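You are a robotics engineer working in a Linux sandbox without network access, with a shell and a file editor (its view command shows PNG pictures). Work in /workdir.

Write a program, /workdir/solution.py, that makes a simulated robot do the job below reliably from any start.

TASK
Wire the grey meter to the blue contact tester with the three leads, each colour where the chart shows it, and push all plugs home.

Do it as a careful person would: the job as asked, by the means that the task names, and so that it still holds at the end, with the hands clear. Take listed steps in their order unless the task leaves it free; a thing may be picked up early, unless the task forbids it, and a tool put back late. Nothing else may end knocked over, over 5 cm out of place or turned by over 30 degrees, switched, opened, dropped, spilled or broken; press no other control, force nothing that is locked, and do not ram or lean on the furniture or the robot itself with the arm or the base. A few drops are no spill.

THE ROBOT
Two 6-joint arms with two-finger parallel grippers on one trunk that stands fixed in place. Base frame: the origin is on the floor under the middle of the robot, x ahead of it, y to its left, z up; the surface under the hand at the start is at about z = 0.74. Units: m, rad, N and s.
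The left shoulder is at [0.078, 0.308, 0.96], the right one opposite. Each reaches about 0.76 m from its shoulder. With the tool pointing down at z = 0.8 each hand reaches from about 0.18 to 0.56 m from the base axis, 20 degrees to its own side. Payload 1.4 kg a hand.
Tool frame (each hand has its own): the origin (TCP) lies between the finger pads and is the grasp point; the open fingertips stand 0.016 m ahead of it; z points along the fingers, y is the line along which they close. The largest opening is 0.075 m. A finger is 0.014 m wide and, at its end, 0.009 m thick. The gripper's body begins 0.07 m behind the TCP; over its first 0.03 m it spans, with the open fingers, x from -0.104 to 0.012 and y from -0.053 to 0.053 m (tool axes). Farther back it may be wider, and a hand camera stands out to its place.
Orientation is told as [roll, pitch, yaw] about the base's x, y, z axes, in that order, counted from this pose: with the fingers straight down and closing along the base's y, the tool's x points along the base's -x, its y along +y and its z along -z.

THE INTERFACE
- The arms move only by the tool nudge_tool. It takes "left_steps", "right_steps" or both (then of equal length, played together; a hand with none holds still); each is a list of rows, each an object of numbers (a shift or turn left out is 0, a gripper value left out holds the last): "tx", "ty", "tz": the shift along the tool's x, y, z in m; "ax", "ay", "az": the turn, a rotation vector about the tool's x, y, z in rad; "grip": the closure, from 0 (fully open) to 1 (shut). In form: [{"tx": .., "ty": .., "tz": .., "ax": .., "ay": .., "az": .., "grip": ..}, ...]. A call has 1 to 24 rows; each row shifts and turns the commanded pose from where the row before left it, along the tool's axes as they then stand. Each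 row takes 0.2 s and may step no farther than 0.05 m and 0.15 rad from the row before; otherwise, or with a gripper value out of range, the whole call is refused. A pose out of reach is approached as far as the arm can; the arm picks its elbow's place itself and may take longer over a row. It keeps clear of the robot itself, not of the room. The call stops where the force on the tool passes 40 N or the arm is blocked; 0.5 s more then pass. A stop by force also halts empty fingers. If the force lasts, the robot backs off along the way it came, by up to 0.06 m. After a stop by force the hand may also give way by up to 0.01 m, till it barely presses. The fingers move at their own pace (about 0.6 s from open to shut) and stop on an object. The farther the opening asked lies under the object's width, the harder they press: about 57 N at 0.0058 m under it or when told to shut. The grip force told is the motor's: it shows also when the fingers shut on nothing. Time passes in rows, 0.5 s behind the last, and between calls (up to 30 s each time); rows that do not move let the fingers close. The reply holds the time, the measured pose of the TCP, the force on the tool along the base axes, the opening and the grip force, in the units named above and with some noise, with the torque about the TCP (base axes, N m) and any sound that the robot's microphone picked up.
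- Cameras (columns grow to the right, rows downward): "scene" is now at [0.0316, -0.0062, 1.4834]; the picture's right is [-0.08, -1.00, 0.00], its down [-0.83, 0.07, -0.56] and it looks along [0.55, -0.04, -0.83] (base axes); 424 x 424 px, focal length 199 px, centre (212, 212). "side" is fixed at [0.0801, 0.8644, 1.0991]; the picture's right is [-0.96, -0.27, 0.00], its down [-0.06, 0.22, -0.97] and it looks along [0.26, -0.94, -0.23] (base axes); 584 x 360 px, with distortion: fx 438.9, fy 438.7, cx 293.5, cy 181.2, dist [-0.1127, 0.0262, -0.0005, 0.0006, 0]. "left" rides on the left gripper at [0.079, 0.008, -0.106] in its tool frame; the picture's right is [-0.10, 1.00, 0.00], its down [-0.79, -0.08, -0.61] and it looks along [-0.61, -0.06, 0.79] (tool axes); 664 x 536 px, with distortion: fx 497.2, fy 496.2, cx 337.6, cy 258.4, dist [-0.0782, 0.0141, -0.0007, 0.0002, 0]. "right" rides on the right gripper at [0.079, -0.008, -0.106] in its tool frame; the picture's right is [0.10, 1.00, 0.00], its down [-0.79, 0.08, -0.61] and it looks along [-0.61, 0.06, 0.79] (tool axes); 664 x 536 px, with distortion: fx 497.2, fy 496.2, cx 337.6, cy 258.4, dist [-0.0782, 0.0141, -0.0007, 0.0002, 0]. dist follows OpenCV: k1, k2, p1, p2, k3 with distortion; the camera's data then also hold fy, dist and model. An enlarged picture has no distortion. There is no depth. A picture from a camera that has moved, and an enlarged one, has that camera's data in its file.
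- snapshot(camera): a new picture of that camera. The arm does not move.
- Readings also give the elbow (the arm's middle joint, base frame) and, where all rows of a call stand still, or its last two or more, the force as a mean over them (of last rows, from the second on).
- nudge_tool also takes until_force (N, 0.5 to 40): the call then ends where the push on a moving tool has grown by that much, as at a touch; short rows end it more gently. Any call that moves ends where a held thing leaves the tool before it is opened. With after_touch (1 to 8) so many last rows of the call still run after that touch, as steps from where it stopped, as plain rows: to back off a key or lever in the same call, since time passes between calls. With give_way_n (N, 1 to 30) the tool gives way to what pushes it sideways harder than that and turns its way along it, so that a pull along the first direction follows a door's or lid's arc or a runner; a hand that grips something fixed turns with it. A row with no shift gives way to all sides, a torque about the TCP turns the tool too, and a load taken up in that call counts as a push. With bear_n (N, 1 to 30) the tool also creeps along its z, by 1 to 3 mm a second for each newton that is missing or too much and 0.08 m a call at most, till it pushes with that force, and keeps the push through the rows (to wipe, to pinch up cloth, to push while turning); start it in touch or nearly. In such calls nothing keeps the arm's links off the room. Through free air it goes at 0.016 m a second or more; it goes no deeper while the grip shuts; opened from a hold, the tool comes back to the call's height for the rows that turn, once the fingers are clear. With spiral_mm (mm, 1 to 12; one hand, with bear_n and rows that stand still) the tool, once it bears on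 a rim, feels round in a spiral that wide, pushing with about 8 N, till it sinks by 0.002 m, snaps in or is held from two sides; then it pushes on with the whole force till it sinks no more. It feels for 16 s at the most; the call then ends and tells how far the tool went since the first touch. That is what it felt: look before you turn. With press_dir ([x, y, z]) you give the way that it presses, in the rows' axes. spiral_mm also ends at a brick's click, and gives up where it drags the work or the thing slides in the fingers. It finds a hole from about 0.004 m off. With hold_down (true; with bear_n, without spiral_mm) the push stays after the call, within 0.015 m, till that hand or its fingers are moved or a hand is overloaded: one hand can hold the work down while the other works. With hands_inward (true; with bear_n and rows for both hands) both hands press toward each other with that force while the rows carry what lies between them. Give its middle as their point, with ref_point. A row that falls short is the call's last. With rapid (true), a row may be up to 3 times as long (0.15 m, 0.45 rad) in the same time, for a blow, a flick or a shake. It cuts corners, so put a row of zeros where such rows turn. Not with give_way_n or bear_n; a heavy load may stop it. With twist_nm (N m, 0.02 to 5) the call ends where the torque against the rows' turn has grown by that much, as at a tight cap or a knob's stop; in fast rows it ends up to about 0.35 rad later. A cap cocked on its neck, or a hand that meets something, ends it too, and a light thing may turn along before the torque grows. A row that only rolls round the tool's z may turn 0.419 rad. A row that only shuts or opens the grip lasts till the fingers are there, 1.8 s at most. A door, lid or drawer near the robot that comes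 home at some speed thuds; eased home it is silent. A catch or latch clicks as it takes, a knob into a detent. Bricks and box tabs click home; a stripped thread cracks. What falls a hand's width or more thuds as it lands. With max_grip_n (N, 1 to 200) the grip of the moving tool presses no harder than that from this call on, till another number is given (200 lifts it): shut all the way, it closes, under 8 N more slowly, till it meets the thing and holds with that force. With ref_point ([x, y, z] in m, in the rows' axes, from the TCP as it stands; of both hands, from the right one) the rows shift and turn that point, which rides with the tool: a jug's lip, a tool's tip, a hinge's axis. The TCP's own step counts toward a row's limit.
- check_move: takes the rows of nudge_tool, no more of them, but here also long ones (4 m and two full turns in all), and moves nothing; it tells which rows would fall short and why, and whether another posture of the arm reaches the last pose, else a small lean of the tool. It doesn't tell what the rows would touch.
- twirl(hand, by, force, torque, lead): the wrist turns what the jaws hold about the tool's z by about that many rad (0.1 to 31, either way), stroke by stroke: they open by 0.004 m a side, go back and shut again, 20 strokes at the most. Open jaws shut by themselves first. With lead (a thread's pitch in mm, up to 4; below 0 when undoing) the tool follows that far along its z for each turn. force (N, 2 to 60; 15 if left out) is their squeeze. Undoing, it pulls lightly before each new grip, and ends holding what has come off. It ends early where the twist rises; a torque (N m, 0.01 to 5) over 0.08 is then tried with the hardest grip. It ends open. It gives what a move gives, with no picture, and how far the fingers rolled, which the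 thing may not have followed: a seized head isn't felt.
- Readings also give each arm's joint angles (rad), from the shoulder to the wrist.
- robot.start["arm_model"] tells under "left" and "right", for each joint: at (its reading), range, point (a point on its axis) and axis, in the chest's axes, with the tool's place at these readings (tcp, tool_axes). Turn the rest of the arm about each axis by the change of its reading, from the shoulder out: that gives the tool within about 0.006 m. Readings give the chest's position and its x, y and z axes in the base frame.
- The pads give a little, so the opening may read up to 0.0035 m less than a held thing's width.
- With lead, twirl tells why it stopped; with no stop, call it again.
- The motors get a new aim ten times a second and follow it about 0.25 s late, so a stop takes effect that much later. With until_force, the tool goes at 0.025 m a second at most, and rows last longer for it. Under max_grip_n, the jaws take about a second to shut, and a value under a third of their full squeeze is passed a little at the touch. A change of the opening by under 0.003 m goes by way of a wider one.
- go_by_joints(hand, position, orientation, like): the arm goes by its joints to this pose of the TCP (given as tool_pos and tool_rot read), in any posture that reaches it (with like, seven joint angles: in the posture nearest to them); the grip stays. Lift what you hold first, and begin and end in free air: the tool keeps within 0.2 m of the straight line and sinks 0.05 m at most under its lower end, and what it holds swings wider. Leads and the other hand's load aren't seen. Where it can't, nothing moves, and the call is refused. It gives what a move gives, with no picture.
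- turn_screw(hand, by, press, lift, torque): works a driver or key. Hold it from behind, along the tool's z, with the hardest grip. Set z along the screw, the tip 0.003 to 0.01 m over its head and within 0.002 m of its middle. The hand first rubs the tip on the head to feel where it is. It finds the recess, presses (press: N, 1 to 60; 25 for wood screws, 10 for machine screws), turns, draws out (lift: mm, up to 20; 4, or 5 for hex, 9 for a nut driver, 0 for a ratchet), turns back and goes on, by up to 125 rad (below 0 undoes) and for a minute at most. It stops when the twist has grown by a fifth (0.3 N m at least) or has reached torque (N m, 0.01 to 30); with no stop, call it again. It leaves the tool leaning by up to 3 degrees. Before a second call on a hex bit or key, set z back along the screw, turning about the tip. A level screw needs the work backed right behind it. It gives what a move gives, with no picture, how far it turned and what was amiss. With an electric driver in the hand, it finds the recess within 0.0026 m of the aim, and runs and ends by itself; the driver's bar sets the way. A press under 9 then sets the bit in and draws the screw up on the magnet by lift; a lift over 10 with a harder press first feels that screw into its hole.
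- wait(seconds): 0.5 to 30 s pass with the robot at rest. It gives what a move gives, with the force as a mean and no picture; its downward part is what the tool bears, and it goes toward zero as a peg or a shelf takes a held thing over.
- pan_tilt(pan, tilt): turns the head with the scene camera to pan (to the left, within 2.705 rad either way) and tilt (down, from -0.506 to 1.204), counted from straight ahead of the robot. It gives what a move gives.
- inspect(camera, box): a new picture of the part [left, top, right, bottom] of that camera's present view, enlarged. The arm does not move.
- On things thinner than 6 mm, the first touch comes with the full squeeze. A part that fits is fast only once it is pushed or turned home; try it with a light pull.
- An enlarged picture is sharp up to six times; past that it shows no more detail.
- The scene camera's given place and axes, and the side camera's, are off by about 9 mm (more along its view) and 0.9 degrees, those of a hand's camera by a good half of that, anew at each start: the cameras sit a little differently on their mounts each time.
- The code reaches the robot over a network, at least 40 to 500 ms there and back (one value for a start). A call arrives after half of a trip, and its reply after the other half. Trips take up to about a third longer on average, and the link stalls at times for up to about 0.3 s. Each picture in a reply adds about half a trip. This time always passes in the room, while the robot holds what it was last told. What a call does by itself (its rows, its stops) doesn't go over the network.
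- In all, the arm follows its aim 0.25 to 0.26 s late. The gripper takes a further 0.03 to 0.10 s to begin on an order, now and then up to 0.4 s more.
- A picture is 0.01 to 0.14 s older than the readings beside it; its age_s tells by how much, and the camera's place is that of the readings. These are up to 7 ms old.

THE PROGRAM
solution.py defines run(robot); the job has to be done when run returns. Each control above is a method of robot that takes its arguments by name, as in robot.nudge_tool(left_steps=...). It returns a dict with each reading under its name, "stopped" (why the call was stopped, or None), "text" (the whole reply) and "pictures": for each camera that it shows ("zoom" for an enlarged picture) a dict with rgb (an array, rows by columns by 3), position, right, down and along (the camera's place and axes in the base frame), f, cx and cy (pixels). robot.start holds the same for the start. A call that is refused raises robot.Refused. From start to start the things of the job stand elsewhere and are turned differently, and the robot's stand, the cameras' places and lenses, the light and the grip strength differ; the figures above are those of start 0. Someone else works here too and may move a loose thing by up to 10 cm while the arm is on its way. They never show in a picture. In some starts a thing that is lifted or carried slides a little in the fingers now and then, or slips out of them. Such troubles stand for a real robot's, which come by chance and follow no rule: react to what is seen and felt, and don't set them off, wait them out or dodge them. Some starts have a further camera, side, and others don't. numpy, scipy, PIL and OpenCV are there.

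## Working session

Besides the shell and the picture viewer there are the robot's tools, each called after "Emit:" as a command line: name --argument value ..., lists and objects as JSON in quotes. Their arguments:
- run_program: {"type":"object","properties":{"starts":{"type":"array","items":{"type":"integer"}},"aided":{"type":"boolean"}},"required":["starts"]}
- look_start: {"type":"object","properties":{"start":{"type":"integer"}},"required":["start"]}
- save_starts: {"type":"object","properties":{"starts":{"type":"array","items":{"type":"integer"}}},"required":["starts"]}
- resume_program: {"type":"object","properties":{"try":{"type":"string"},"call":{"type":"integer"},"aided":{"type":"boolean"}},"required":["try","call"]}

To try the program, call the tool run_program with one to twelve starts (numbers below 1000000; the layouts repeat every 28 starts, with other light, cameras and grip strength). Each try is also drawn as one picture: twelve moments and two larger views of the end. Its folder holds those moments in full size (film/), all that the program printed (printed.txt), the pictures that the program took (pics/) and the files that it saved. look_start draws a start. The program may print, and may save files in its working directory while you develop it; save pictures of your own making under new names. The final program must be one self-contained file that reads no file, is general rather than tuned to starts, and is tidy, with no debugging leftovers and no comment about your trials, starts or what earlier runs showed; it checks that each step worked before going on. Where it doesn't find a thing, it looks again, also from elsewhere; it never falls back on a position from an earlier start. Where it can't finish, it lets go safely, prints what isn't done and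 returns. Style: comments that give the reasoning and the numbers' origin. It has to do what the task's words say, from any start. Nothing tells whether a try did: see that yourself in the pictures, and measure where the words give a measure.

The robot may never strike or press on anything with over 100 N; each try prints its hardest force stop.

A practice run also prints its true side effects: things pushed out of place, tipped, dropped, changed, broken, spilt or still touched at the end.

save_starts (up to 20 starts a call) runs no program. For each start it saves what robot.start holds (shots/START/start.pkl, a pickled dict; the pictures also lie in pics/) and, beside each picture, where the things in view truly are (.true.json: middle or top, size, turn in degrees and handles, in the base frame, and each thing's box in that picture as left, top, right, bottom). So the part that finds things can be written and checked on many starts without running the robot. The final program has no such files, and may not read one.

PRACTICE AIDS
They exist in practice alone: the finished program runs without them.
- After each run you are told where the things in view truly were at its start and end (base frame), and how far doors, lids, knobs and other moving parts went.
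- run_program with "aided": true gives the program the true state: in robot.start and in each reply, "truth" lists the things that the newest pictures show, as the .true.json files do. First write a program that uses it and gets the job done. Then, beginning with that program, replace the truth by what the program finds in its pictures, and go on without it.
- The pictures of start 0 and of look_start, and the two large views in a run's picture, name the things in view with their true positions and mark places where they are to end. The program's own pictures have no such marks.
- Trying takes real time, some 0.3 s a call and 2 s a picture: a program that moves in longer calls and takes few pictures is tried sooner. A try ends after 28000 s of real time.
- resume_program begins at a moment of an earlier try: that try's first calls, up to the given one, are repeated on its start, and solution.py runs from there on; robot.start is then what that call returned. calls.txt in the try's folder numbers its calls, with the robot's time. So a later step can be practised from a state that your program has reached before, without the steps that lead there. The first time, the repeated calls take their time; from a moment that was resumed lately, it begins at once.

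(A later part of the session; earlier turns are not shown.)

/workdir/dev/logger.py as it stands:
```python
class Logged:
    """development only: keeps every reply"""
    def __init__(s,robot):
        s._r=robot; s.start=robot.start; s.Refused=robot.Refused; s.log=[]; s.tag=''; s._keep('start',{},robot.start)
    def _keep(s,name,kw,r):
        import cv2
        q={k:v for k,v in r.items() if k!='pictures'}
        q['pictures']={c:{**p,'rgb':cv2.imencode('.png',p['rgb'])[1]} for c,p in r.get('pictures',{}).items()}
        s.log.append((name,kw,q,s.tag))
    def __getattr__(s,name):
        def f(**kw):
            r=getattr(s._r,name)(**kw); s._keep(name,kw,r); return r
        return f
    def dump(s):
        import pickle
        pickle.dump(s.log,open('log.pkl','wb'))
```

```bash
cd /workdir && ls && wc -l src/*.py && cat build.sh && cat src/10_geometry.py src/20_view.py
```

```text
__pycache__
build.sh
dev
pics
runs
shots
solution.py
src
start0
tmp
   92 src/10_geometry.py
  102 src/20_view.py
  152 src/30_boxes.py
  228 src/40_plugs.py
  100 src/45_survey.py
  256 src/50_arm.py
  137 src/55_room.py
  586 src/60_job.py
 1653 total
#!/bin/sh
cd /workdir; cat src/[0-9]*.py dev/logger.py dev/wrap.py > solution.py; python3 -m py_compile solution.py; python3 -m pyflakes solution.py 2>/dev/null
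import collections
import itertools

import cv2
import numpy as np
from numpy.lib.stride_tricks import sliding_window_view
from scipy.ndimage import gaussian_filter1d, map_coordinates
from scipy.optimize import least_squares
from scipy.spatial import ConvexHull
from scipy.spatial.transform import Rotation

MM = 0.001
DEG = np.pi / 180
UP = np.array([0.0, 0.0, 1.0])
TABLE = 0.74                          # height of the work surface, from the robot's description

COLOURS = ("red", "yellow", "black")

# The boxes' make, measured in pictures. A box's frame lies in the middle of its row of sockets:
# x into the box, y to the left, z up.
SOCKET_Y = np.array([67.5, 22.5, -22.5, -67.5]) * MM      # left to right, as on the chart
SOCKET_Z = TABLE + 45 * MM
RING = 8.6 * MM                       # radius of the dark disc round each hole
BOX_HALF_WIDTH, BOX_DEPTH = 100 * MM, 130 * MM
BOX_TOP = {"meter": 72 * MM, "tester": 35 * MM}           # above the sockets
PLATE = ((-0.08, 0.164), (-0.433, 0.433), (0.805, 0.856))  # the robot's own stand, base frame

# The plugs' make. A plug's frame lies on its axis at the front of its body, x along the pin.
FLAT = 6.7 * MM                       # half the width of the eight-sided body
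BODY, BEVEL, TAIL, PIN = 29 * MM, 1.9 * MM, 10.1 * MM, 14.2 * MM
BEVEL_FLAT, TAIL_RADII, CABLE = 5.55 * MM, (4.35 * MM, 2.95 * MM), 2.1 * MM


# ---------------------------------------------------------------- poses (4 x 4 matrices)

def turn(vector):
    return cv2.Rodrigues(np.asarray(vector, float))[0]


def turn_of(matrix):
    return Rotation.from_matrix(matrix).as_rotvec()


def pose(rotation=np.eye(3), place=(0, 0, 0)):
    result = np.eye(4)
    result[:3, :3], result[:3, 3] = rotation, place
    return result


def shift(x=0.0, y=0.0, z=0.0):
    return pose(place=(x, y, z))


def twist(six):
    """The pose of a rotation vector followed by a shift."""
    return pose(turn(six[:3]), six[3:6])


def inverse(frame):
    return pose(frame[:3, :3].T, -frame[:3, :3].T @ frame[:3, 3])


def apply(frame, points):
    return np.asarray(points, float) @ frame[:3, :3].T + frame[:3, 3]


def level(place, heading):
    return pose(turn(UP * heading), place)


def heading_of(frame):
    return np.arctan2(frame[1, 0], frame[0, 0])


def distance(a, b):
    return np.linalg.norm(a[:3, 3] - b[:3, 3])


def cuboid(*spans):
    """The corners of a box from its three (low, high) spans."""
    return np.array(list(itertools.product(*spans)), float)


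def unit(vectors):
    return vectors / (np.linalg.norm(vectors, axis=-1, keepdims=True) + 1e-12)


def leaning(lean):
    """The tool's axes with the fingers pointing down and, by lean, toward +x."""
    return turn([0, -lean, 0]) @ np.diag([-1.0, 1.0, -1.0])


# ---------------------------------------------------------------- pictures

class View:
    """A picture with its lens and the best known pose of its camera."""

    def __init__(self, picture, frame=None):
        self.rgb = picture["rgb"].astype(np.float32)
        self.size = np.array(self.rgb.shape[1::-1])
        self.focal = np.array([picture["f"], picture.get("fy", picture["f"])])
        self.centre = np.array([picture["cx"], picture["cy"]]) - 0.5      # pixel middles are whole
        self.dist = np.array(picture.get("dist", np.zeros(5)), float)
        axes = np.array([picture["right"], picture["down"], picture["along"]]).T
        told = pose(Rotation.from_matrix(axes).as_matrix(), picture["position"])
        self.frame = told if frame is None else frame

    def pixels(self, points):
        local = apply(inverse(self.frame), points)
        depth = np.maximum(local[..., 2], 1e-3)
        x, y = local[..., 0] / depth, local[..., 1] / depth
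        k1, k2, p1, p2, _ = self.dist
        r2 = np.minimum(x * x + y * y, 2.0)       # the lens model does not hold far outside
        radial = 1 + k1 * r2 + k2 * r2 * r2
        bent = np.stack([x * radial + 2 * p1 * x * y + p2 * (r2 + 2 * x * x),
                         y * radial + 2 * p2 * x * y + p1 * (r2 + 2 * y * y)], -1)
        return bent * self.focal + self.centre

    def rays(self, pixels):
        """Directions through the pixels, scaled to a depth of 1."""
        flat = (np.asarray(pixels, float) - self.centre) / self.focal
        flat = cv2.undistortPoints(flat.reshape(-1, 1, 2), np.eye(3), self.dist).reshape(flat.shape)
        return np.concatenate([flat, np.ones_like(flat[..., :1])], -1) @ self.frame[:3, :3].T

    def on_plane(self, pixels, point, normal):
        rays, eye = self.rays(pixels), self.frame[:3, 3]
        return eye + rays * ((point - eye) @ normal / (rays @ normal))[..., None]

    def inside(self, pixels, border=0):
        return np.all((pixels >= border) & (pixels <= self.size - 1 - border), -1)

    def flatten(self, points, image=None):
        """The picture resampled on a grid of points, and which of these it shows."""
        pixels = self.pixels(points).astype(np.float32)
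        flat = cv2.remap(self.rgb if image is None else image, pixels[..., 0], pixels[..., 1],
                         cv2.INTER_LINEAR, borderMode=cv2.BORDER_REPLICATE)
        return flat, self.inside(pixels)

    def box_round(self, points):
        """The box [left, top, right, bottom] to enlarge so that it shows these points."""
        pixels = self.pixels(points).reshape(-1, 2)
        share = np.clip((np.ptp(pixels, axis=0) / self.size).max(), 1 / 6, 1)     # sharp up to 6x
        span = self.size * share
        corner = np.clip((pixels.min(0) + pixels.max(0) - span) / 2, 0, self.size - span)
        return [int(round(value)) for value in (*corner, *(corner + span))]


def sample(image, pixels):
    where = [pixels[..., 1], pixels[..., 0]]
    if image.ndim == 2:
        return map_coordinates(image, where, order=1, mode="nearest")
    return np.stack([sample(image[..., i], pixels) for i in range(image.shape[2])], -1)


def grid(frame, axis_a, values_a, axis_b, values_b):
    """Points of a plane of the frame: rows run along axis_a, columns along axis_b."""
    local = np.zeros((len(values_a), len(values_b), 3))
    local[..., axis_a], local[..., axis_b] = np.meshgrid(values_a, values_b, indexing="ij")
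    return apply(frame, local)


def mean_under(image, mask):
    return cv2.filter2D(image, -1, (mask / mask.sum()).astype(np.float32),
                        borderType=cv2.BORDER_REPLICATE)


def peaks(score, least, spacing, most):
    """(row, column, value) of the highest points of a score picture, best first."""
    score, found = score.astype(np.float32), []
    while len(found) < most and score.max() > least:
        row, column = np.unravel_index(score.argmax(), score.shape)
        found.append((row, column, float(score[row, column])))
        cv2.circle(score, (int(column), int(row)), int(spacing), float(least) - 1, -1)
    return found


def summit(profiles):
    """Where each profile (last axis) is highest, to a fraction of a step, and how high."""
    top = np.clip(profiles.argmax(-1), 1, profiles.shape[-1] - 2)[..., None]
    a, b, c = (np.take_along_axis(profiles, top + i, -1)[..., 0] for i in (-1, 0, 1))
    return top[..., 0] + np.clip(0.5 * (a - c) / np.minimum(a - 2 * b + c, -1e-9), -1, 1), b


def colour_match(rgb, neutral, colour):
    """0 to 1: how much each pixel has a lead's colour. Ratios to a neutral surface in the same
    picture take out light and colour cast. The ramps lie between the leads' own values (log ratios
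    of 1.1 and more) and those of shadows, brass and the robot's dark grey."""
    red, green, blue = np.moveaxis(np.log((rgb + 8) / (neutral + 8)), -1, 0)
    value, low, high = {"red": (red - np.maximum(green, blue), 0.25, 0.65),
                        "yellow": (np.minimum(red, green) - blue, 0.35, 0.85),
                        "black": (-np.maximum(np.maximum(red, green), blue), 0.45, 0.95)}[colour]
    return np.clip((value - low) / (high - low), 0, 1).astype(np.float32)
```

```bash
cd /workdir && cat src/30_boxes.py
```

```text
# ---------------------------------------------------------------- seeing the boxes

def socket_rows(view, middle, reach):
    """(score, frame) of every row of four dark discs at the sockets' height, best first."""
    span = np.arange(-reach, reach, MM)
    points = grid(shift(middle[0], middle[1], SOCKET_Z), 0, span, 1, span)
    flat, shown = view.flatten(points)
    light = np.log(flat.max(2) + 10)
    # On this level plane an upright disc is drawn out along the line of sight by 1 / slope.
    sight = np.r_[middle[:2], SOCKET_Z] - view.frame[:3, 3]
    slope, along = -sight[2] / np.linalg.norm(sight[:2]), unit(sight[:2])
    x, y = np.mgrid[-30:31, -30:31]
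    a, b = (x * along[0] + y * along[1]) * slope, y * along[0] - x * along[1]
    radius, sector = np.hypot(a, b), np.floor(np.arctan2(a, b) / (np.pi / 3)) % 6
    # A disc (8.6 mm) is darker than the face in every direction, which a letter or a lead is not.
    around = np.min([mean_under(light, (radius > 10.5) & (radius < 13) & (sector == i))
                     for i in range(6)], axis=0)
    within = np.max([mean_under(light, (radius > 3) & (radius < 7) & (sector // 2 == i))
                     for i in range(3)], axis=0)
    found = peaks((around - within) * shown, 0.2, 15, 40)
    spots = np.array([points[row, column] for row, column, _ in found]).reshape(-1, 3)
    rows = []
    for i, j in itertools.combinations(range(len(spots)), 2):
        # The pitch is 45 mm; a hand camera that is not yet levelled misjudges it by up to a fifth.
        if 108 * MM < np.linalg.norm(spots[i] - spots[j]) < 165 * MM:
            gaps = np.linalg.norm(np.linspace(spots[i], spots[j], 4)[:, None] - spots, axis=2)
            if gaps.min(1).max() < 4 * MM:
                four = gaps.argmin(1)
                centre, inward = spots[four].mean(0), unit(np.cross(spots[i] - spots[j], UP))
                if inward @ (centre - view.frame[:3, 3]) < 0:
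                    inward, four = -inward, four[::-1]
                frame = level(centre, np.arctan2(inward[1], inward[0]))
                rows.append((min(found[k][2] for k in four), frame, view.pixels(spots[four])))
    return sorted(rows, key=lambda row: -row[0])


def face_name(view, frame):
    """Which box a face belongs to, by the colour between its sockets."""
    between = apply(frame, [[0, y, z] for y in (-45 * MM, 0, 45 * MM) for z in (-8 * MM, 0)])
    red, _, blue = np.median(sample(view.rgb, view.pixels(between)), axis=0)
    return "tester" if blue > 1.8 * red else "meter"      # about 3 for the blue, 1.1 for the grey


def fit_frame(view, frame, model, pixels, scale, slack):
    """The frame that puts the model's points on these pixels. Points off by much more than scale
    count little; slack (rad, m) is how far the given frame is trusted."""
    def misses(six):
        off = (view.pixels(apply(frame @ twist(six), model)) - pixels) / scale
        soft = off / (1 + (off ** 2).sum(1, keepdims=True)) ** 0.4
        return np.r_[soft.ravel(), six / np.repeat(slack, 3)]
    return frame @ twist(least_squares(misses, np.zeros(6), x_scale=np.repeat(slack, 3)).x)


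def fit_rings(view, frame, pixels):
    """A face's full pose from the outlines of its four discs, or None if they do not fit."""
    centres = np.c_[np.zeros(4), SOCKET_Y, np.zeros(4)]
    frame = fit_frame(view, frame, centres, pixels, 3.0, (0.1, 0.05))
    angles = np.linspace(0, 2 * np.pi, 48, endpoint=False)
    spokes = np.c_[0 * angles, np.cos(angles), np.sin(angles)]
    for reach in (2.5 * MM, 1.5 * MM, 1.2 * MM):
        radii = RING + np.linspace(-reach, reach, 41)
        lines = centres[:, None, None] + spokes[None, :, None] * radii[None, None, :, None]
        # Blue is the channel in which both faces are lighter than the discs.
        profiles = sample(view.rgb[..., 2], view.pixels(apply(frame, lines)))
        edge, _ = summit(gaussian_filter1d(profiles, 3, order=1))
        rim = centres[:, None] + spokes * np.interp(edge, np.arange(41), radii)[..., None]
        seen = view.pixels(apply(frame, rim))

        def misses(x):                # blur moves the outline alike all round: x[6] takes that up
            face = frame @ twist(x)
            local = apply(inverse(face), view.on_plane(seen, face[:3, 3], face[:3, 0]))
            return (np.linalg.norm(local - centres[:, None], axis=2) - RING - x[6]).ravel() / (0.1 * MM)
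        fit = least_squares(misses, np.zeros(7), loss="cauchy", x_scale=[0.01] * 3 + [MM] * 4)
        frame = frame @ twist(fit.x)
    return frame if np.abs(fit.fun).reshape(4, -1).mean(1).max() < 2.5 else None


class Face:
    """A box's front as first seen, cut into patches. Once plugs and fingers hide the discs, the
    lettering still tells where the face is."""

    STEP = MM / 3
    HALF = 18                         # a patch is 12 mm wide: about one letter

    def __init__(self, view, frame):
        self.heights = np.arange(32 * MM, -42 * MM, -self.STEP)
        self.widths = np.arange(95 * MM, -95 * MM, -self.STEP)
        flat, shown = view.flatten(grid(frame, 2, self.heights, 1, self.widths))
        self.image = cv2.GaussianBlur(flat.mean(2), (0, 0), 1.0)
        size = 2 * self.HALF + 1
        whole = cv2.erode(shown.astype(np.uint8), np.ones((size, size)), borderValue=0)
        detail = cv2.cornerMinEigenVal(self.image, size - 10) * whole
        self.spots = [spot[:2] for spot in peaks(detail, 0.12 * detail.max(), 16, 90)]

    def matches(self, view, frame, reach):
        """The patches that show again within reach of where the frame puts them."""
        pad, half = int(reach / self.STEP), self.HALF
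        heights = self.heights[0] - self.STEP * np.arange(-pad, len(self.heights) + pad)
        widths = self.widths[0] - self.STEP * np.arange(-pad, len(self.widths) + pad)
        flat, shown = view.flatten(grid(frame, 2, heights, 1, widths))
        image = cv2.GaussianBlur(flat.mean(2), (0, 0), 1.0)
        model, seen = [], []
        for row, column in self.spots:
            patch = self.image[row - half:row + half + 1, column - half:column + half + 1]
            window = image[row - half:row + half + 2 * pad + 1, column - half:column + half + 2 * pad + 1]
            score = cv2.matchTemplate(window, patch, cv2.TM_CCOEFF_NORMED)
            i, j = np.unravel_index(score.argmax(), score.shape)
            whole = shown[row + i - half:row + i + half + 1, column + j - half:column + j + half + 1].all()
            if score[i, j] > 0.8 and whole and 0 < min(i, j) and max(i, j) < 2 * pad:
                model.append([0, self.widths[column], self.heights[row]])
                seen.append([0, self.widths[column] - self.STEP * (summit(score[i])[0] - pad),
                             self.heights[row] - self.STEP * (summit(score[:, j])[0] - pad)])
        return np.reshape(model, (-1, 3)), np.reshape(seen, (-1, 3))

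    def track(self, view, frame, reach):
        """The face's pose, if it lies within reach of this frame; else None."""
        pixel = np.linalg.norm(frame[:3, 3] - view.frame[:3, 3]) / view.focal[0]
        for reach, scale in ((reach, 1.5 * MM), (3 * MM, 0.4 * MM), (1.5 * MM, 0.15 * MM)):
            model, seen = self.matches(view, frame, reach)
            if len(model) < 8:
                return None
            pixels = view.pixels(apply(frame, seen))
            # Discs and letters repeat, so start from the shift that most patches agree on.
            moves = seen - model
            agree = np.linalg.norm(moves[:, None] - moves, axis=2) < 4 * MM
            frame = frame @ shift(*np.median(moves[agree[agree.sum(1).argmax()]], axis=0))
            frame = fit_frame(view, frame, model, pixels, scale / pixel, (3 * DEG, 20 * MM))
        good = np.linalg.norm(view.pixels(apply(frame, model)) - pixels, axis=1) * pixel < 0.35 * MM
        # A pose needs points that are spread both ways over the face.
        if good.sum() < 8 or np.any(np.ptp(model[good, 1:], axis=0) < (40 * MM, 15 * MM)):
            return None
        return frame

    def search(self, view, frame):
        """The face's rough pose after its box was shifted by up to 0.12 m and turned by up to 25 degrees
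        from this frame; None if the picture does not show it."""
        def details(image):           # light and shade over more than a letter's width do not count
            return np.clip(image - cv2.GaussianBlur(image, (0, 0), 4), -25, 25)
        pattern = details(cv2.resize(self.image, None, fx=1 / 6, fy=1 / 6, interpolation=cv2.INTER_AREA))
        heights = self.heights[3] - 2 * MM * np.arange(-25, pattern.shape[0] + 25)
        widths = self.widths[3] - 2 * MM * np.arange(-65, pattern.shape[1] + 65)
        pixels = 2 * MM * view.focal[0] / distance(frame, view.frame)
        grey, best = cv2.GaussianBlur(view.rgb.mean(2), (0, 0), 0.4 * pixels), (0.35, None)
        for depth, heading in itertools.product(np.arange(-120, 121, 20) * MM, np.arange(-24, 25, 6) * DEG):
            plane = frame @ level([depth, 0, 0], heading)
            flat = details(view.flatten(grid(plane, 2, heights, 1, widths), grey)[0])
            _, score, _, (column, row) = cv2.minMaxLoc(cv2.matchTemplate(flat, pattern, cv2.TM_CCOEFF_NORMED))
            if score > best[0]:
                best = score, plane @ shift(0, (65 - column) * 2 * MM, (25 - row) * 2 * MM)
        return best[1]
```

```bash
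cd /workdir && cat src/40_plugs.py; echo ------; cat tmp/hfit.py
```

```text
# ---------------------------------------------------------------- seeing the plugs

def solid(rings, sides, longest=3 * MM):
    """Corners and edges of a convex prism with these (x, half width) rings. The edges are cut into pieces
    no longer than this, each given by its two ends and the outward normals of its two faces."""
    angles = (np.arange(sides) + 0.5) * 2 * np.pi / sides
    circle = np.c_[0 * angles, np.cos(angles), np.sin(angles)] / np.cos(np.pi / sides)
    corners = np.array([circle * half + [x, 0, 0] for x, half in rings])
    after = np.roll(corners, -1, axis=1)
    normals = unit(np.cross(corners[1:] - corners[:-1], after[:-1] - corners[:-1]))
    ends = np.tile([[[1.0, 0, 0]]], (1, sides, 1))
    faces = np.concatenate([ends, normals, -ends])
    round_edges = np.stack([corners, after, faces[:-1], faces[1:]], 2)
    long_edges = np.stack([corners[:-1], corners[1:], normals, np.roll(normals, 1, axis=1)], 2)
    pieces = []
    for start, end, *sides in np.concatenate([round_edges, long_edges]).reshape(-1, 4, 3):
        cuts = np.linspace(start, end, int(np.linalg.norm(end - start) / longest) + 2)
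        pieces += [[a, b, *sides] for a, b in zip(cuts[:-1], cuts[1:])]
    return corners.reshape(-1, 3), np.array(pieces)


REAR = -BODY - BEVEL
BODY_CORNERS, BODY_EDGES = solid([(0, FLAT), (-BODY, FLAT), (REAR, BEVEL_FLAT)], 8)
TAIL_CORNERS, TAIL_EDGES = solid([(REAR, TAIL_RADII[0]), (REAR - TAIL, TAIL_RADII[1])], 16)
LEAD_CORNERS, _ = solid([(REAR - TAIL, CABLE), (REAR - TAIL - 10 * MM, CABLE)], 8)
EDGES = np.concatenate([BODY_EDGES, TAIL_EDGES])
OF_BODY = np.arange(len(EDGES)) < len(BODY_EDGES)


def hull_mask(shape, *point_sets):
    mask = np.zeros(shape, np.uint8)
    for points in point_sets:
        cv2.fillConvexPoly(mask, cv2.convexHull(np.round(points * 8).astype(np.int32)), 1, shift=3)
    return mask


class Ground:
    """A picture thrown onto the level of the lying plugs' axes, at 1 px per mm, rows along x."""

    def __init__(self, view, middle, reach, room):
        span = np.arange(-reach, reach, MM)
        self.eye = view.frame[:3, 3]
        self.points = grid(shift(middle[0], middle[1], TABLE + FLAT), 0, span, 1, span)
        flat, self.shown = view.flatten(self.points)
        self.shown &= room.on_table(self.points) & ((self.points - self.eye) @ view.frame[:3, 2] > 0)
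        for corners in room.screens():
            if corners[:, 2].max() < self.eye[2] or np.all((corners - self.eye) @ view.frame[:3, 2] > 0):
                self.shown &= hull_mask(self.shown.shape, self.cells(corners)[:, ::-1]) == 0
        # Most of what lies round a plug is table.
        self.table = np.median(flat[self.shown], axis=0) if self.shown.any() else np.full(3, 128.0)
        self.match = {colour: colour_match(flat, self.table, colour) * self.shown for colour in COLOURS}

    def cells(self, points):
        """(row, column) at which the camera shows these points."""
        height = self.eye[2] - self.points[0, 0, 2]
        drop = np.maximum(self.eye[2] - points[..., 2:], height / 20)
        return (self.eye + (points - self.eye) * height / drop - self.points[0, 0])[..., :2] / MM

    def plugs(self, colour, headings=np.arange(0, 360, 10) * DEG):
        """(score, frame) of what looks like a plug of this colour, best first."""
        match, found = np.pad(self.match[colour], 75), []
        # 9 mm fit into a plug's body and not into a lead.
        wide = cv2.blur(self.match[colour], (9, 9)) - cv2.blur(self.match[colour], (41, 41))
        for row, column, _ in peaks(wide, 0.4, 22, 8):
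            scores = [self.likeness(match[row:row + 151, column:column + 151], self.points[row, column], heading)
                      for heading in headings]
            step, i, j = np.unravel_index(np.argmax(scores), np.shape(scores))
            frame = level(self.points[row, column] + [(i - 15) * MM, (j - 15) * MM, 0], headings[step])
            found.append((np.max(scores), frame @ shift(BODY / 2)))
        found.sort(key=lambda plug: -plug[0])
        return [(score, frame) for i, (score, frame) in enumerate(found)
                if score > 0.5 and all(distance(frame, other) > 12 * MM for _, other in found[:i])]

    def likeness(self, window, place, heading):
        """How well a plug with this heading fits at each cell within 15 mm of the place. A plug is
        coloured over its body and tail and not beside or ahead of them, which tells it from a lead or
        a patch of that colour, and tells its front from its rear."""
        frame, shifted = level(place, heading) @ shift(BODY / 2), sliding_window_view(window, (31, 31))

        def drawn(*solids):
            parts = [self.cells(apply(frame, part)) - self.cells(place) + 60 for part in solids]
            return hull_mask((121, 121), *[part[:, ::-1] for part in parts])

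        def mean(mask):
            return shifted[rows[::3], columns[::3]].sum(0) / max(len(rows[::3]), 1)
        body, whole = drawn(BODY_CORNERS), drawn(BODY_CORNERS, TAIL_CORNERS, LEAD_CORNERS)
        away = cv2.distanceTransform(1 - whole, cv2.DIST_L2, 3)
        border = (away > 1.5) & (away < 5.5) & (cv2.distanceTransform(1 - body, cv2.DIST_L2, 3) < 8)
        ahead = drawn(BODY_CORNERS + [14 * MM, 0, 0]) & (away > 3)
        tail = drawn(TAIL_CORNERS, LEAD_CORNERS) & (1 - body)
        fill = mean(cv2.erode(body, np.ones((3, 3))))
        return np.minimum(fill, 0.75 * fill + 0.3 * mean(tail)) - mean(border) - 0.4 * mean(ahead)

    def lead_at(self, colour, frames):
        """Of these frames, the one behind which 15 mm of lead of this colour lie; None if there is none."""
        line = np.arange(-15, 1)[:, None] * [MM, 0, 0]
        cells = self.cells(np.array([apply(frame, line) for frame in frames]))
        scores = sample(cv2.blur(self.match[colour], (3, 3)), cells[..., ::-1]).mean(1)
        return frames[scores.argmax()] if scores.max() > 0.25 else None

    def lead(self, colour, plug):
        """Frames 10 mm apart along the first 0.2 m of a plug's lead, x toward the plug."""
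        frames = [plug @ shift(REAR - TAIL, 0, CABLE - FLAT)]
        while len(frames) < 20:
            frame = self.lead_at(colour, [frames[-1] @ level([0, side * MM, 0], bend * DEG)
                                          for bend in range(-40, 41, 10) for side in (0, -2, 2)])
            if frame is None:
                break
            frames.append(frame @ shift(-10 * MM))
        return frames[1:]

    def litter(self, frame, lengths, widths):
        """The share of a patch of table, with these spans (mm) in the frame, that leads and plugs cover."""
        cells = self.cells(grid(frame, 0, np.arange(*lengths) * MM, 1, np.arange(*widths) * MM))
        return sum(sample(match, cells[..., ::-1]).mean() for match in self.match.values())


def plug_marks(view, frame):
    """The pieces of edge that the camera sees of a plug at this pose: their ends in the plug's frame,
    their normals and lengths in the picture, and which of them lie on the plug's outline."""
    eye = apply(inverse(frame), view.frame[:3, 3])
    facing = (np.einsum("eij,ej->ei", EDGES[:, 2:], eye - EDGES[:, 0]) > 0).sum(1)
    ends = view.pixels(apply(frame, EDGES[:, :2]))
    middles, normals = ends.mean(1), unit(ends[:, 1] - ends[:, 0]) @ [[0, 1], [-1, 0]]
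    body, tail, lead = (view.pixels(apply(frame, part)) for part in (BODY_CORNERS, TAIL_CORNERS, LEAD_CORNERS))
    centres = np.where(OF_BODY[:, None], body.mean(0), tail.mean(0))
    normals *= np.sign(((middles - centres) * normals).sum(1, keepdims=True))

    def within(part):
        sides = ConvexHull(part).equations
        return (middles @ sides[:, :2].T + sides[:, 2]).max(1) < 1
    from_behind = eye[0] < REAR
    hidden = within(lead) | np.where(OF_BODY, within(tail) & from_behind, within(body) & (not from_behind))
    outline = (facing == 1) & ~np.where(OF_BODY, within(tail), within(body))
    # The tail is nearly round: along it only its outline shows.
    sharp = OF_BODY | (EDGES[:, 0, 0] == EDGES[:, 1, 0])
    keep = ((facing == 1) | ((facing == 2) & sharp)) & ~hidden & view.inside(middles, 6)
    return EDGES[keep, :2], normals[keep], np.linalg.norm(ends[:, 1] - ends[:, 0], axis=1)[keep], outline[keep]


def fit_plug(view, match, frame, slack, reaches):
    """Draw a plug's pose onto the edges in the picture: first its outline onto the colour's border,
    then all edges onto the steepest change nearby. slack (3 rad, 3 m, in the plug's axes) is how far
    the given pose is trusted. Returns the pose and the share of the outline that was found."""
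    first, slack, six = frame, np.asarray(slack), np.zeros(6)
    pixel = distance(frame, view.frame) / view.focal[0]
    for reach in reaches:
        pieces, normals, _, outline = plug_marks(view, frame)
        spots = apply(frame, pieces[:, :1] + np.linspace(0.15, 0.85, 6)[:, None] * np.diff(pieces, axis=1))
        offsets = np.arange(-1.0, 1.01, 0.05) * max(reach / pixel, 2.0)
        lines = view.pixels(spots)[:, :, None] + normals[:, None, None] * offsets[:, None]
        blur = max(0.8 / (offsets[1] - offsets[0]), 1.0)
        drop = -gaussian_filter1d(sample(match, lines).mean(1), 2 * blur, order=1) * 5 * blur
        change = np.linalg.norm(gaussian_filter1d(sample(view.rgb, lines).mean(1), blur, axis=1, order=1),
                                axis=2) * 2.5 * blur
        near = np.exp(-0.5 * (offsets / offsets[-1]) ** 2)
        if reach > 0.9 * MM:
            where, height = summit(drop * near)
            weight = np.clip(height / 0.5, 0, 1) * outline
        else:
            where, height = summit(change * near)
            weight = np.clip((height - 2) / 12, 0, 1) * np.where(outline, 1, 0.6)
        weight *= (where > 1) & (where < len(offsets) - 2)
        model = pieces.mean(1)
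        target = view.pixels(apply(frame, model)) + normals * np.interp(where, np.arange(41), offsets)[:, None]
        scale = max(reach / 5 / pixel, 0.4)

        def gaps(six):
            return ((view.pixels(apply(first @ twist(six), model)) - target) * normals).sum(1)

        def misses(six):
            off = gaps(six) / scale
            return np.r_[weight * off / (1 + off ** 2) ** 0.4, six / slack]
        six = least_squares(misses, six, x_scale=[0.01] * 3 + [MM] * 3, xtol=1e-4, ftol=1e-4).x
        frame = first @ twist(six)
    found = weight * np.exp(-0.5 * (gaps(six) / max(0.15 * MM / pixel, 0.6)) ** 2)
    return frame, found[outline].mean()


def held_plug(view, guess):
    """The pose of a plug between the pads, and how well it fits (0 to 1). The pads leave it free to slide
    and to pitch. Its facets mirror what lies behind it, so only the directions of edges are compared."""
    pixel = distance(guess, view.frame) / view.focal[0]
    slopes = np.gradient(cv2.GaussianBlur(np.log(view.rgb + 12), (0, 0), 1.2), axis=(0, 1))
    # Squaring makes dark-to-light and light-to-dark the same. 15 % change per mm counts as half an edge.
    edges = ((slopes[1] + 1j * slopes[0]) ** 2).sum(2)
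    edges /= np.abs(edges) + 3 * (0.15 * pixel / MM) ** 2
    rear = guess @ shift(REAR)
    for blur, pitches, spans in ((0.15, np.arange(-27, 28, 1.5), ((9, 3), (0.8, 0.4), (7, 0.25))),
                                 (0.08, np.arange(-2, 2.1, 0.5), ((3, 1), (0.3, 0.1), (0.4, 0.1))),
                                 (0.06, np.arange(-0.4, 0.5, 0.2), ((1, 0.25), (0.1, 0.05), (0.1, 0.05)))):
        field = cv2.GaussianBlur(np.dstack([edges.real, edges.imag]), (0, 0), blur * MM / pixel).astype(np.float32)
        # Shifts along the line of sight only change the plug's size, those across it only its place.
        sight = unit(rear[:3, 3] - view.frame[:3, 3])
        across = unit(np.cross(sight, rear[:3, 1]))
        moves = cuboid(*[np.arange(-span, span + step / 2, step) * MM for span, step in spans]) \
            @ [sight, np.cross(across, sight), across]
        best = (-np.inf, None, 0.0)
        for pitch in pitches * DEG:
            frame = rear @ pose(turn([0, pitch, 0])) @ shift(-REAR)
            pieces, normals, lengths, _ = plug_marks(view, frame)
            lengths = lengths * (np.abs(pieces[..., 1].mean(1)) < FLAT - 0.3 * MM)    # the pads cover the flats
            spots = view.pixels(apply(frame, pieces.mean(1)) + moves[:, None]).astype(np.float32)
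            seen = cv2.remap(field, spots, None, cv2.INTER_LINEAR) @ [1, 1j]
            # Each length of edge counts for the pose if it shows, and a little against it if not.
            scores = ((seen * (normals @ [1, -1j]) ** 2).real - 0.2) @ lengths
            if scores.max() > best[0]:
                best = scores.max(), shift(*moves[scores.argmax()]) @ frame, scores.max() / lengths.sum() + 0.2
        rear = best[1] @ shift(REAR)
    return best[1:]


def covered(view, plug, colour):
    """The share of a held plug's rear end that has another hue than its own: a lead lies in front of it."""
    rear = np.vstack([BODY_CORNERS[BODY_CORNERS[:, 0] == REAR], TAIL_CORNERS])
    pixels = view.rgb[hull_mask(view.rgb.shape[:2], view.pixels(apply(plug, rear))) > 0]
    return np.mean(np.any([(colour_match(pixels, np.full(3, 128.0), hue) > 0.4) != (hue == colour)
                           for hue in ("red", "yellow")], axis=0))


def plug_shows(view, socket, colour, table):
    """How much of this colour shows where a plug in this socket has the rear half of its body."""
    points = grid(socket, 0, np.arange(-27, -11) * MM, 1, np.arange(-10, 11) * MM)
    across = colour_match(view.flatten(points)[0], table, colour).mean(0)
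    return sliding_window_view(across, 9).mean(1).max()


------
HALF=12; ANTI=1.0; PRIOR=0.01; SIGNED=2.0
HELD=np.concatenate([solid([(0, FLAT), (-BODY, FLAT), (REAR, BEVEL_FLAT)], 8, 1.5*MM)[1], TAIL_EDGES])
def marks(view, frame, upright, edges):
    eye = apply(inverse(frame), view.frame[:3, 3])
    ends = apply(frame, edges[:, :2])
    x, y, z = ((ends.mean(1) - frame[:3,3]) @ upright).T
    facing = np.einsum("eij,ej->ei", edges[:, 2:], unit(eye - edges[:, 0]))
    ring = edges[:, 0, 0] == edges[:, 1, 0]
    keep = (facing.max(1) > 0) & (np.abs(y) < FLAT - 0.8 * MM) & ((z > 0) | (np.abs(y) > 2.5 * MM)) & (ring | (x > REAR) | (facing.min(1) < 0))
    normals = np.diff(view.pixels(ends[keep]), axis=1)[:, 0] @ [[0, 1], [-1, 0]]
    middles = ends[keep].mean(1)
    outward = view.pixels(middles + MM * (middles - frame[:3, 3] - x[keep, None] * frame[:3, 0]) / FLAT) - view.pixels(middles)
    normals *= np.sign((normals * outward).sum(1, keepdims=True))
    light = (1 - np.clip(facing[keep], 0, 1)) ** 3
    step = np.abs(light[:, 0] - light[:, 1]) * (ring[keep] | (facing[keep].min(1) < 0)) * (x[keep] < -BODY + 0.1 * MM)
    return middles, np.linalg.norm(normals, axis=1), unit(normals), x[keep], step

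def held_plug(view, guess, dbg=None):
    pixel = distance(guess, view.frame) / view.focal[0]
    def steps(span, step):
        return np.arange(-span, span + step / 2, step)
    pivot = shift(-BODY, 0, FLAT)
    rear, roll = guess @ pivot, 0.0
    r0 = rear[:3,3]
    for part, blur, turns, moves in (
            ("rear", 0.15, (np.arange(-15, 23, 7.5), [0], [0]), ([0], steps(1, 0.2), steps(7, 0.15))),
            ("rear", 0.08, (steps(4, 2), [0], [0]), (steps(6, 1), steps(0.2, 0.1), steps(0.3, 0.1))),
            ("front", 0.09, ([0], steps(21, 0.3), steps(3, 0.6)), ([0], [0], [0])),
            ("all", 0.06, (steps(2, 1), steps(0.3, 0.15), steps(0.4, 0.2)), (steps(2, 0.5), steps(0.1, 0.05), steps(0.1, 0.05)))):
        sigma = blur * MM / pixel
        down, right = np.array(np.gradient(cv2.GaussianBlur(view.rgb, (0, 0), sigma), axis=(0, 1))) * sigma * 2.5
        tensor = ((right + 1j * down) ** 2).mean(2)
        size = np.sqrt(np.abs(tensor)).astype(np.float32) + 1e-6
        ridge = cv2.morphologyEx(size, cv2.MORPH_TOPHAT, cv2.getStructuringElement(cv2.MORPH_ELLIPSE, (2 * int(2 * sigma) + 1,) * 2))
        tensor *= ridge / (ridge + HALF) / size ** 2
        field = np.dstack([tensor.real, tensor.imag, np.tanh(right[..., 2] / 60), np.tanh(down[..., 2] / 60)]).astype(np.float32)
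        def shown(points, normals):
            seen = cv2.remap(field, view.pixels(points).astype(np.float32), None, cv2.INTER_LINEAR)
            return np.maximum((seen[..., :2] @ [1, 1j] * (normals @ [1, -1j]) ** 2).real, 0), (seen[..., 2:] * normals).sum(-1)
        sight = unit(rear[:3, 3] - view.frame[:3, 3])
        across = unit(np.cross(sight, rear[:3, 1]))
        moves = cuboid(*moves) * MM @ [sight, np.cross(across, sight), across]
        best = (-np.inf, None, 0.0)
        for more, pitch, yaw in cuboid(*turns) * DEG:
            upright = rear @ pose(turn([0, pitch, yaw])) @ inverse(pivot)
            frame = upright @ pose(turn([roll + more, 0, 0]))
            middles, lengths, normals, xs, step = marks(view, frame, upright[:3, :3], HELD)
            span = np.diff(view.pixels(apply(upright, [[-BODY, 0, FLAT], [0, 0, FLAT]])), axis=0)[0, 1]
            keep = {"rear": xs < -BODY + 0.1 * MM, "front": (xs > -BODY + 0.1 * MM) | (xs < REAR - 0.1 * MM), "all": xs < 1}[part]
            if abs(span) < 5 * sigma:
                keep &= xs < -BODY + 0.1 * MM
            middles, lengths, normals, step, xs = middles[keep], lengths[keep], normals[keep], step[keep], xs[keep]
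            edge, signed = shown(middles + moves[:, None], normals)
            scores = (edge - 0.05 + (part != "front") * SIGNED * step * signed) @ lengths
            total = lengths.sum()
            scores = scores - PRIOR * 20 * MM / pixel * np.abs((rear[:3,3] + moves - r0) @ sight) / MM
            keep = xs > -0.1 * MM
            backs = np.arange(4 * sigma, span - 5 * sigma, sigma) / span * BODY
            if len(backs) and keep.any():
                scores = scores - ANTI * (shown(middles[keep] - backs[:, None, None] * frame[:3, 0], normals[keep])[0] @ lengths[keep]).max()
            if scores.max() > best[0]:
                best = scores.max(), shift(*moves[scores.argmax()]) @ upright, scores.max() * pixel / MM, roll + more
        rear, roll = best[1] @ pivot, best[3]
        if part == "front": fit = best[2]
        if dbg is not None: dbg.append(roll)
    return best[1], fit
```

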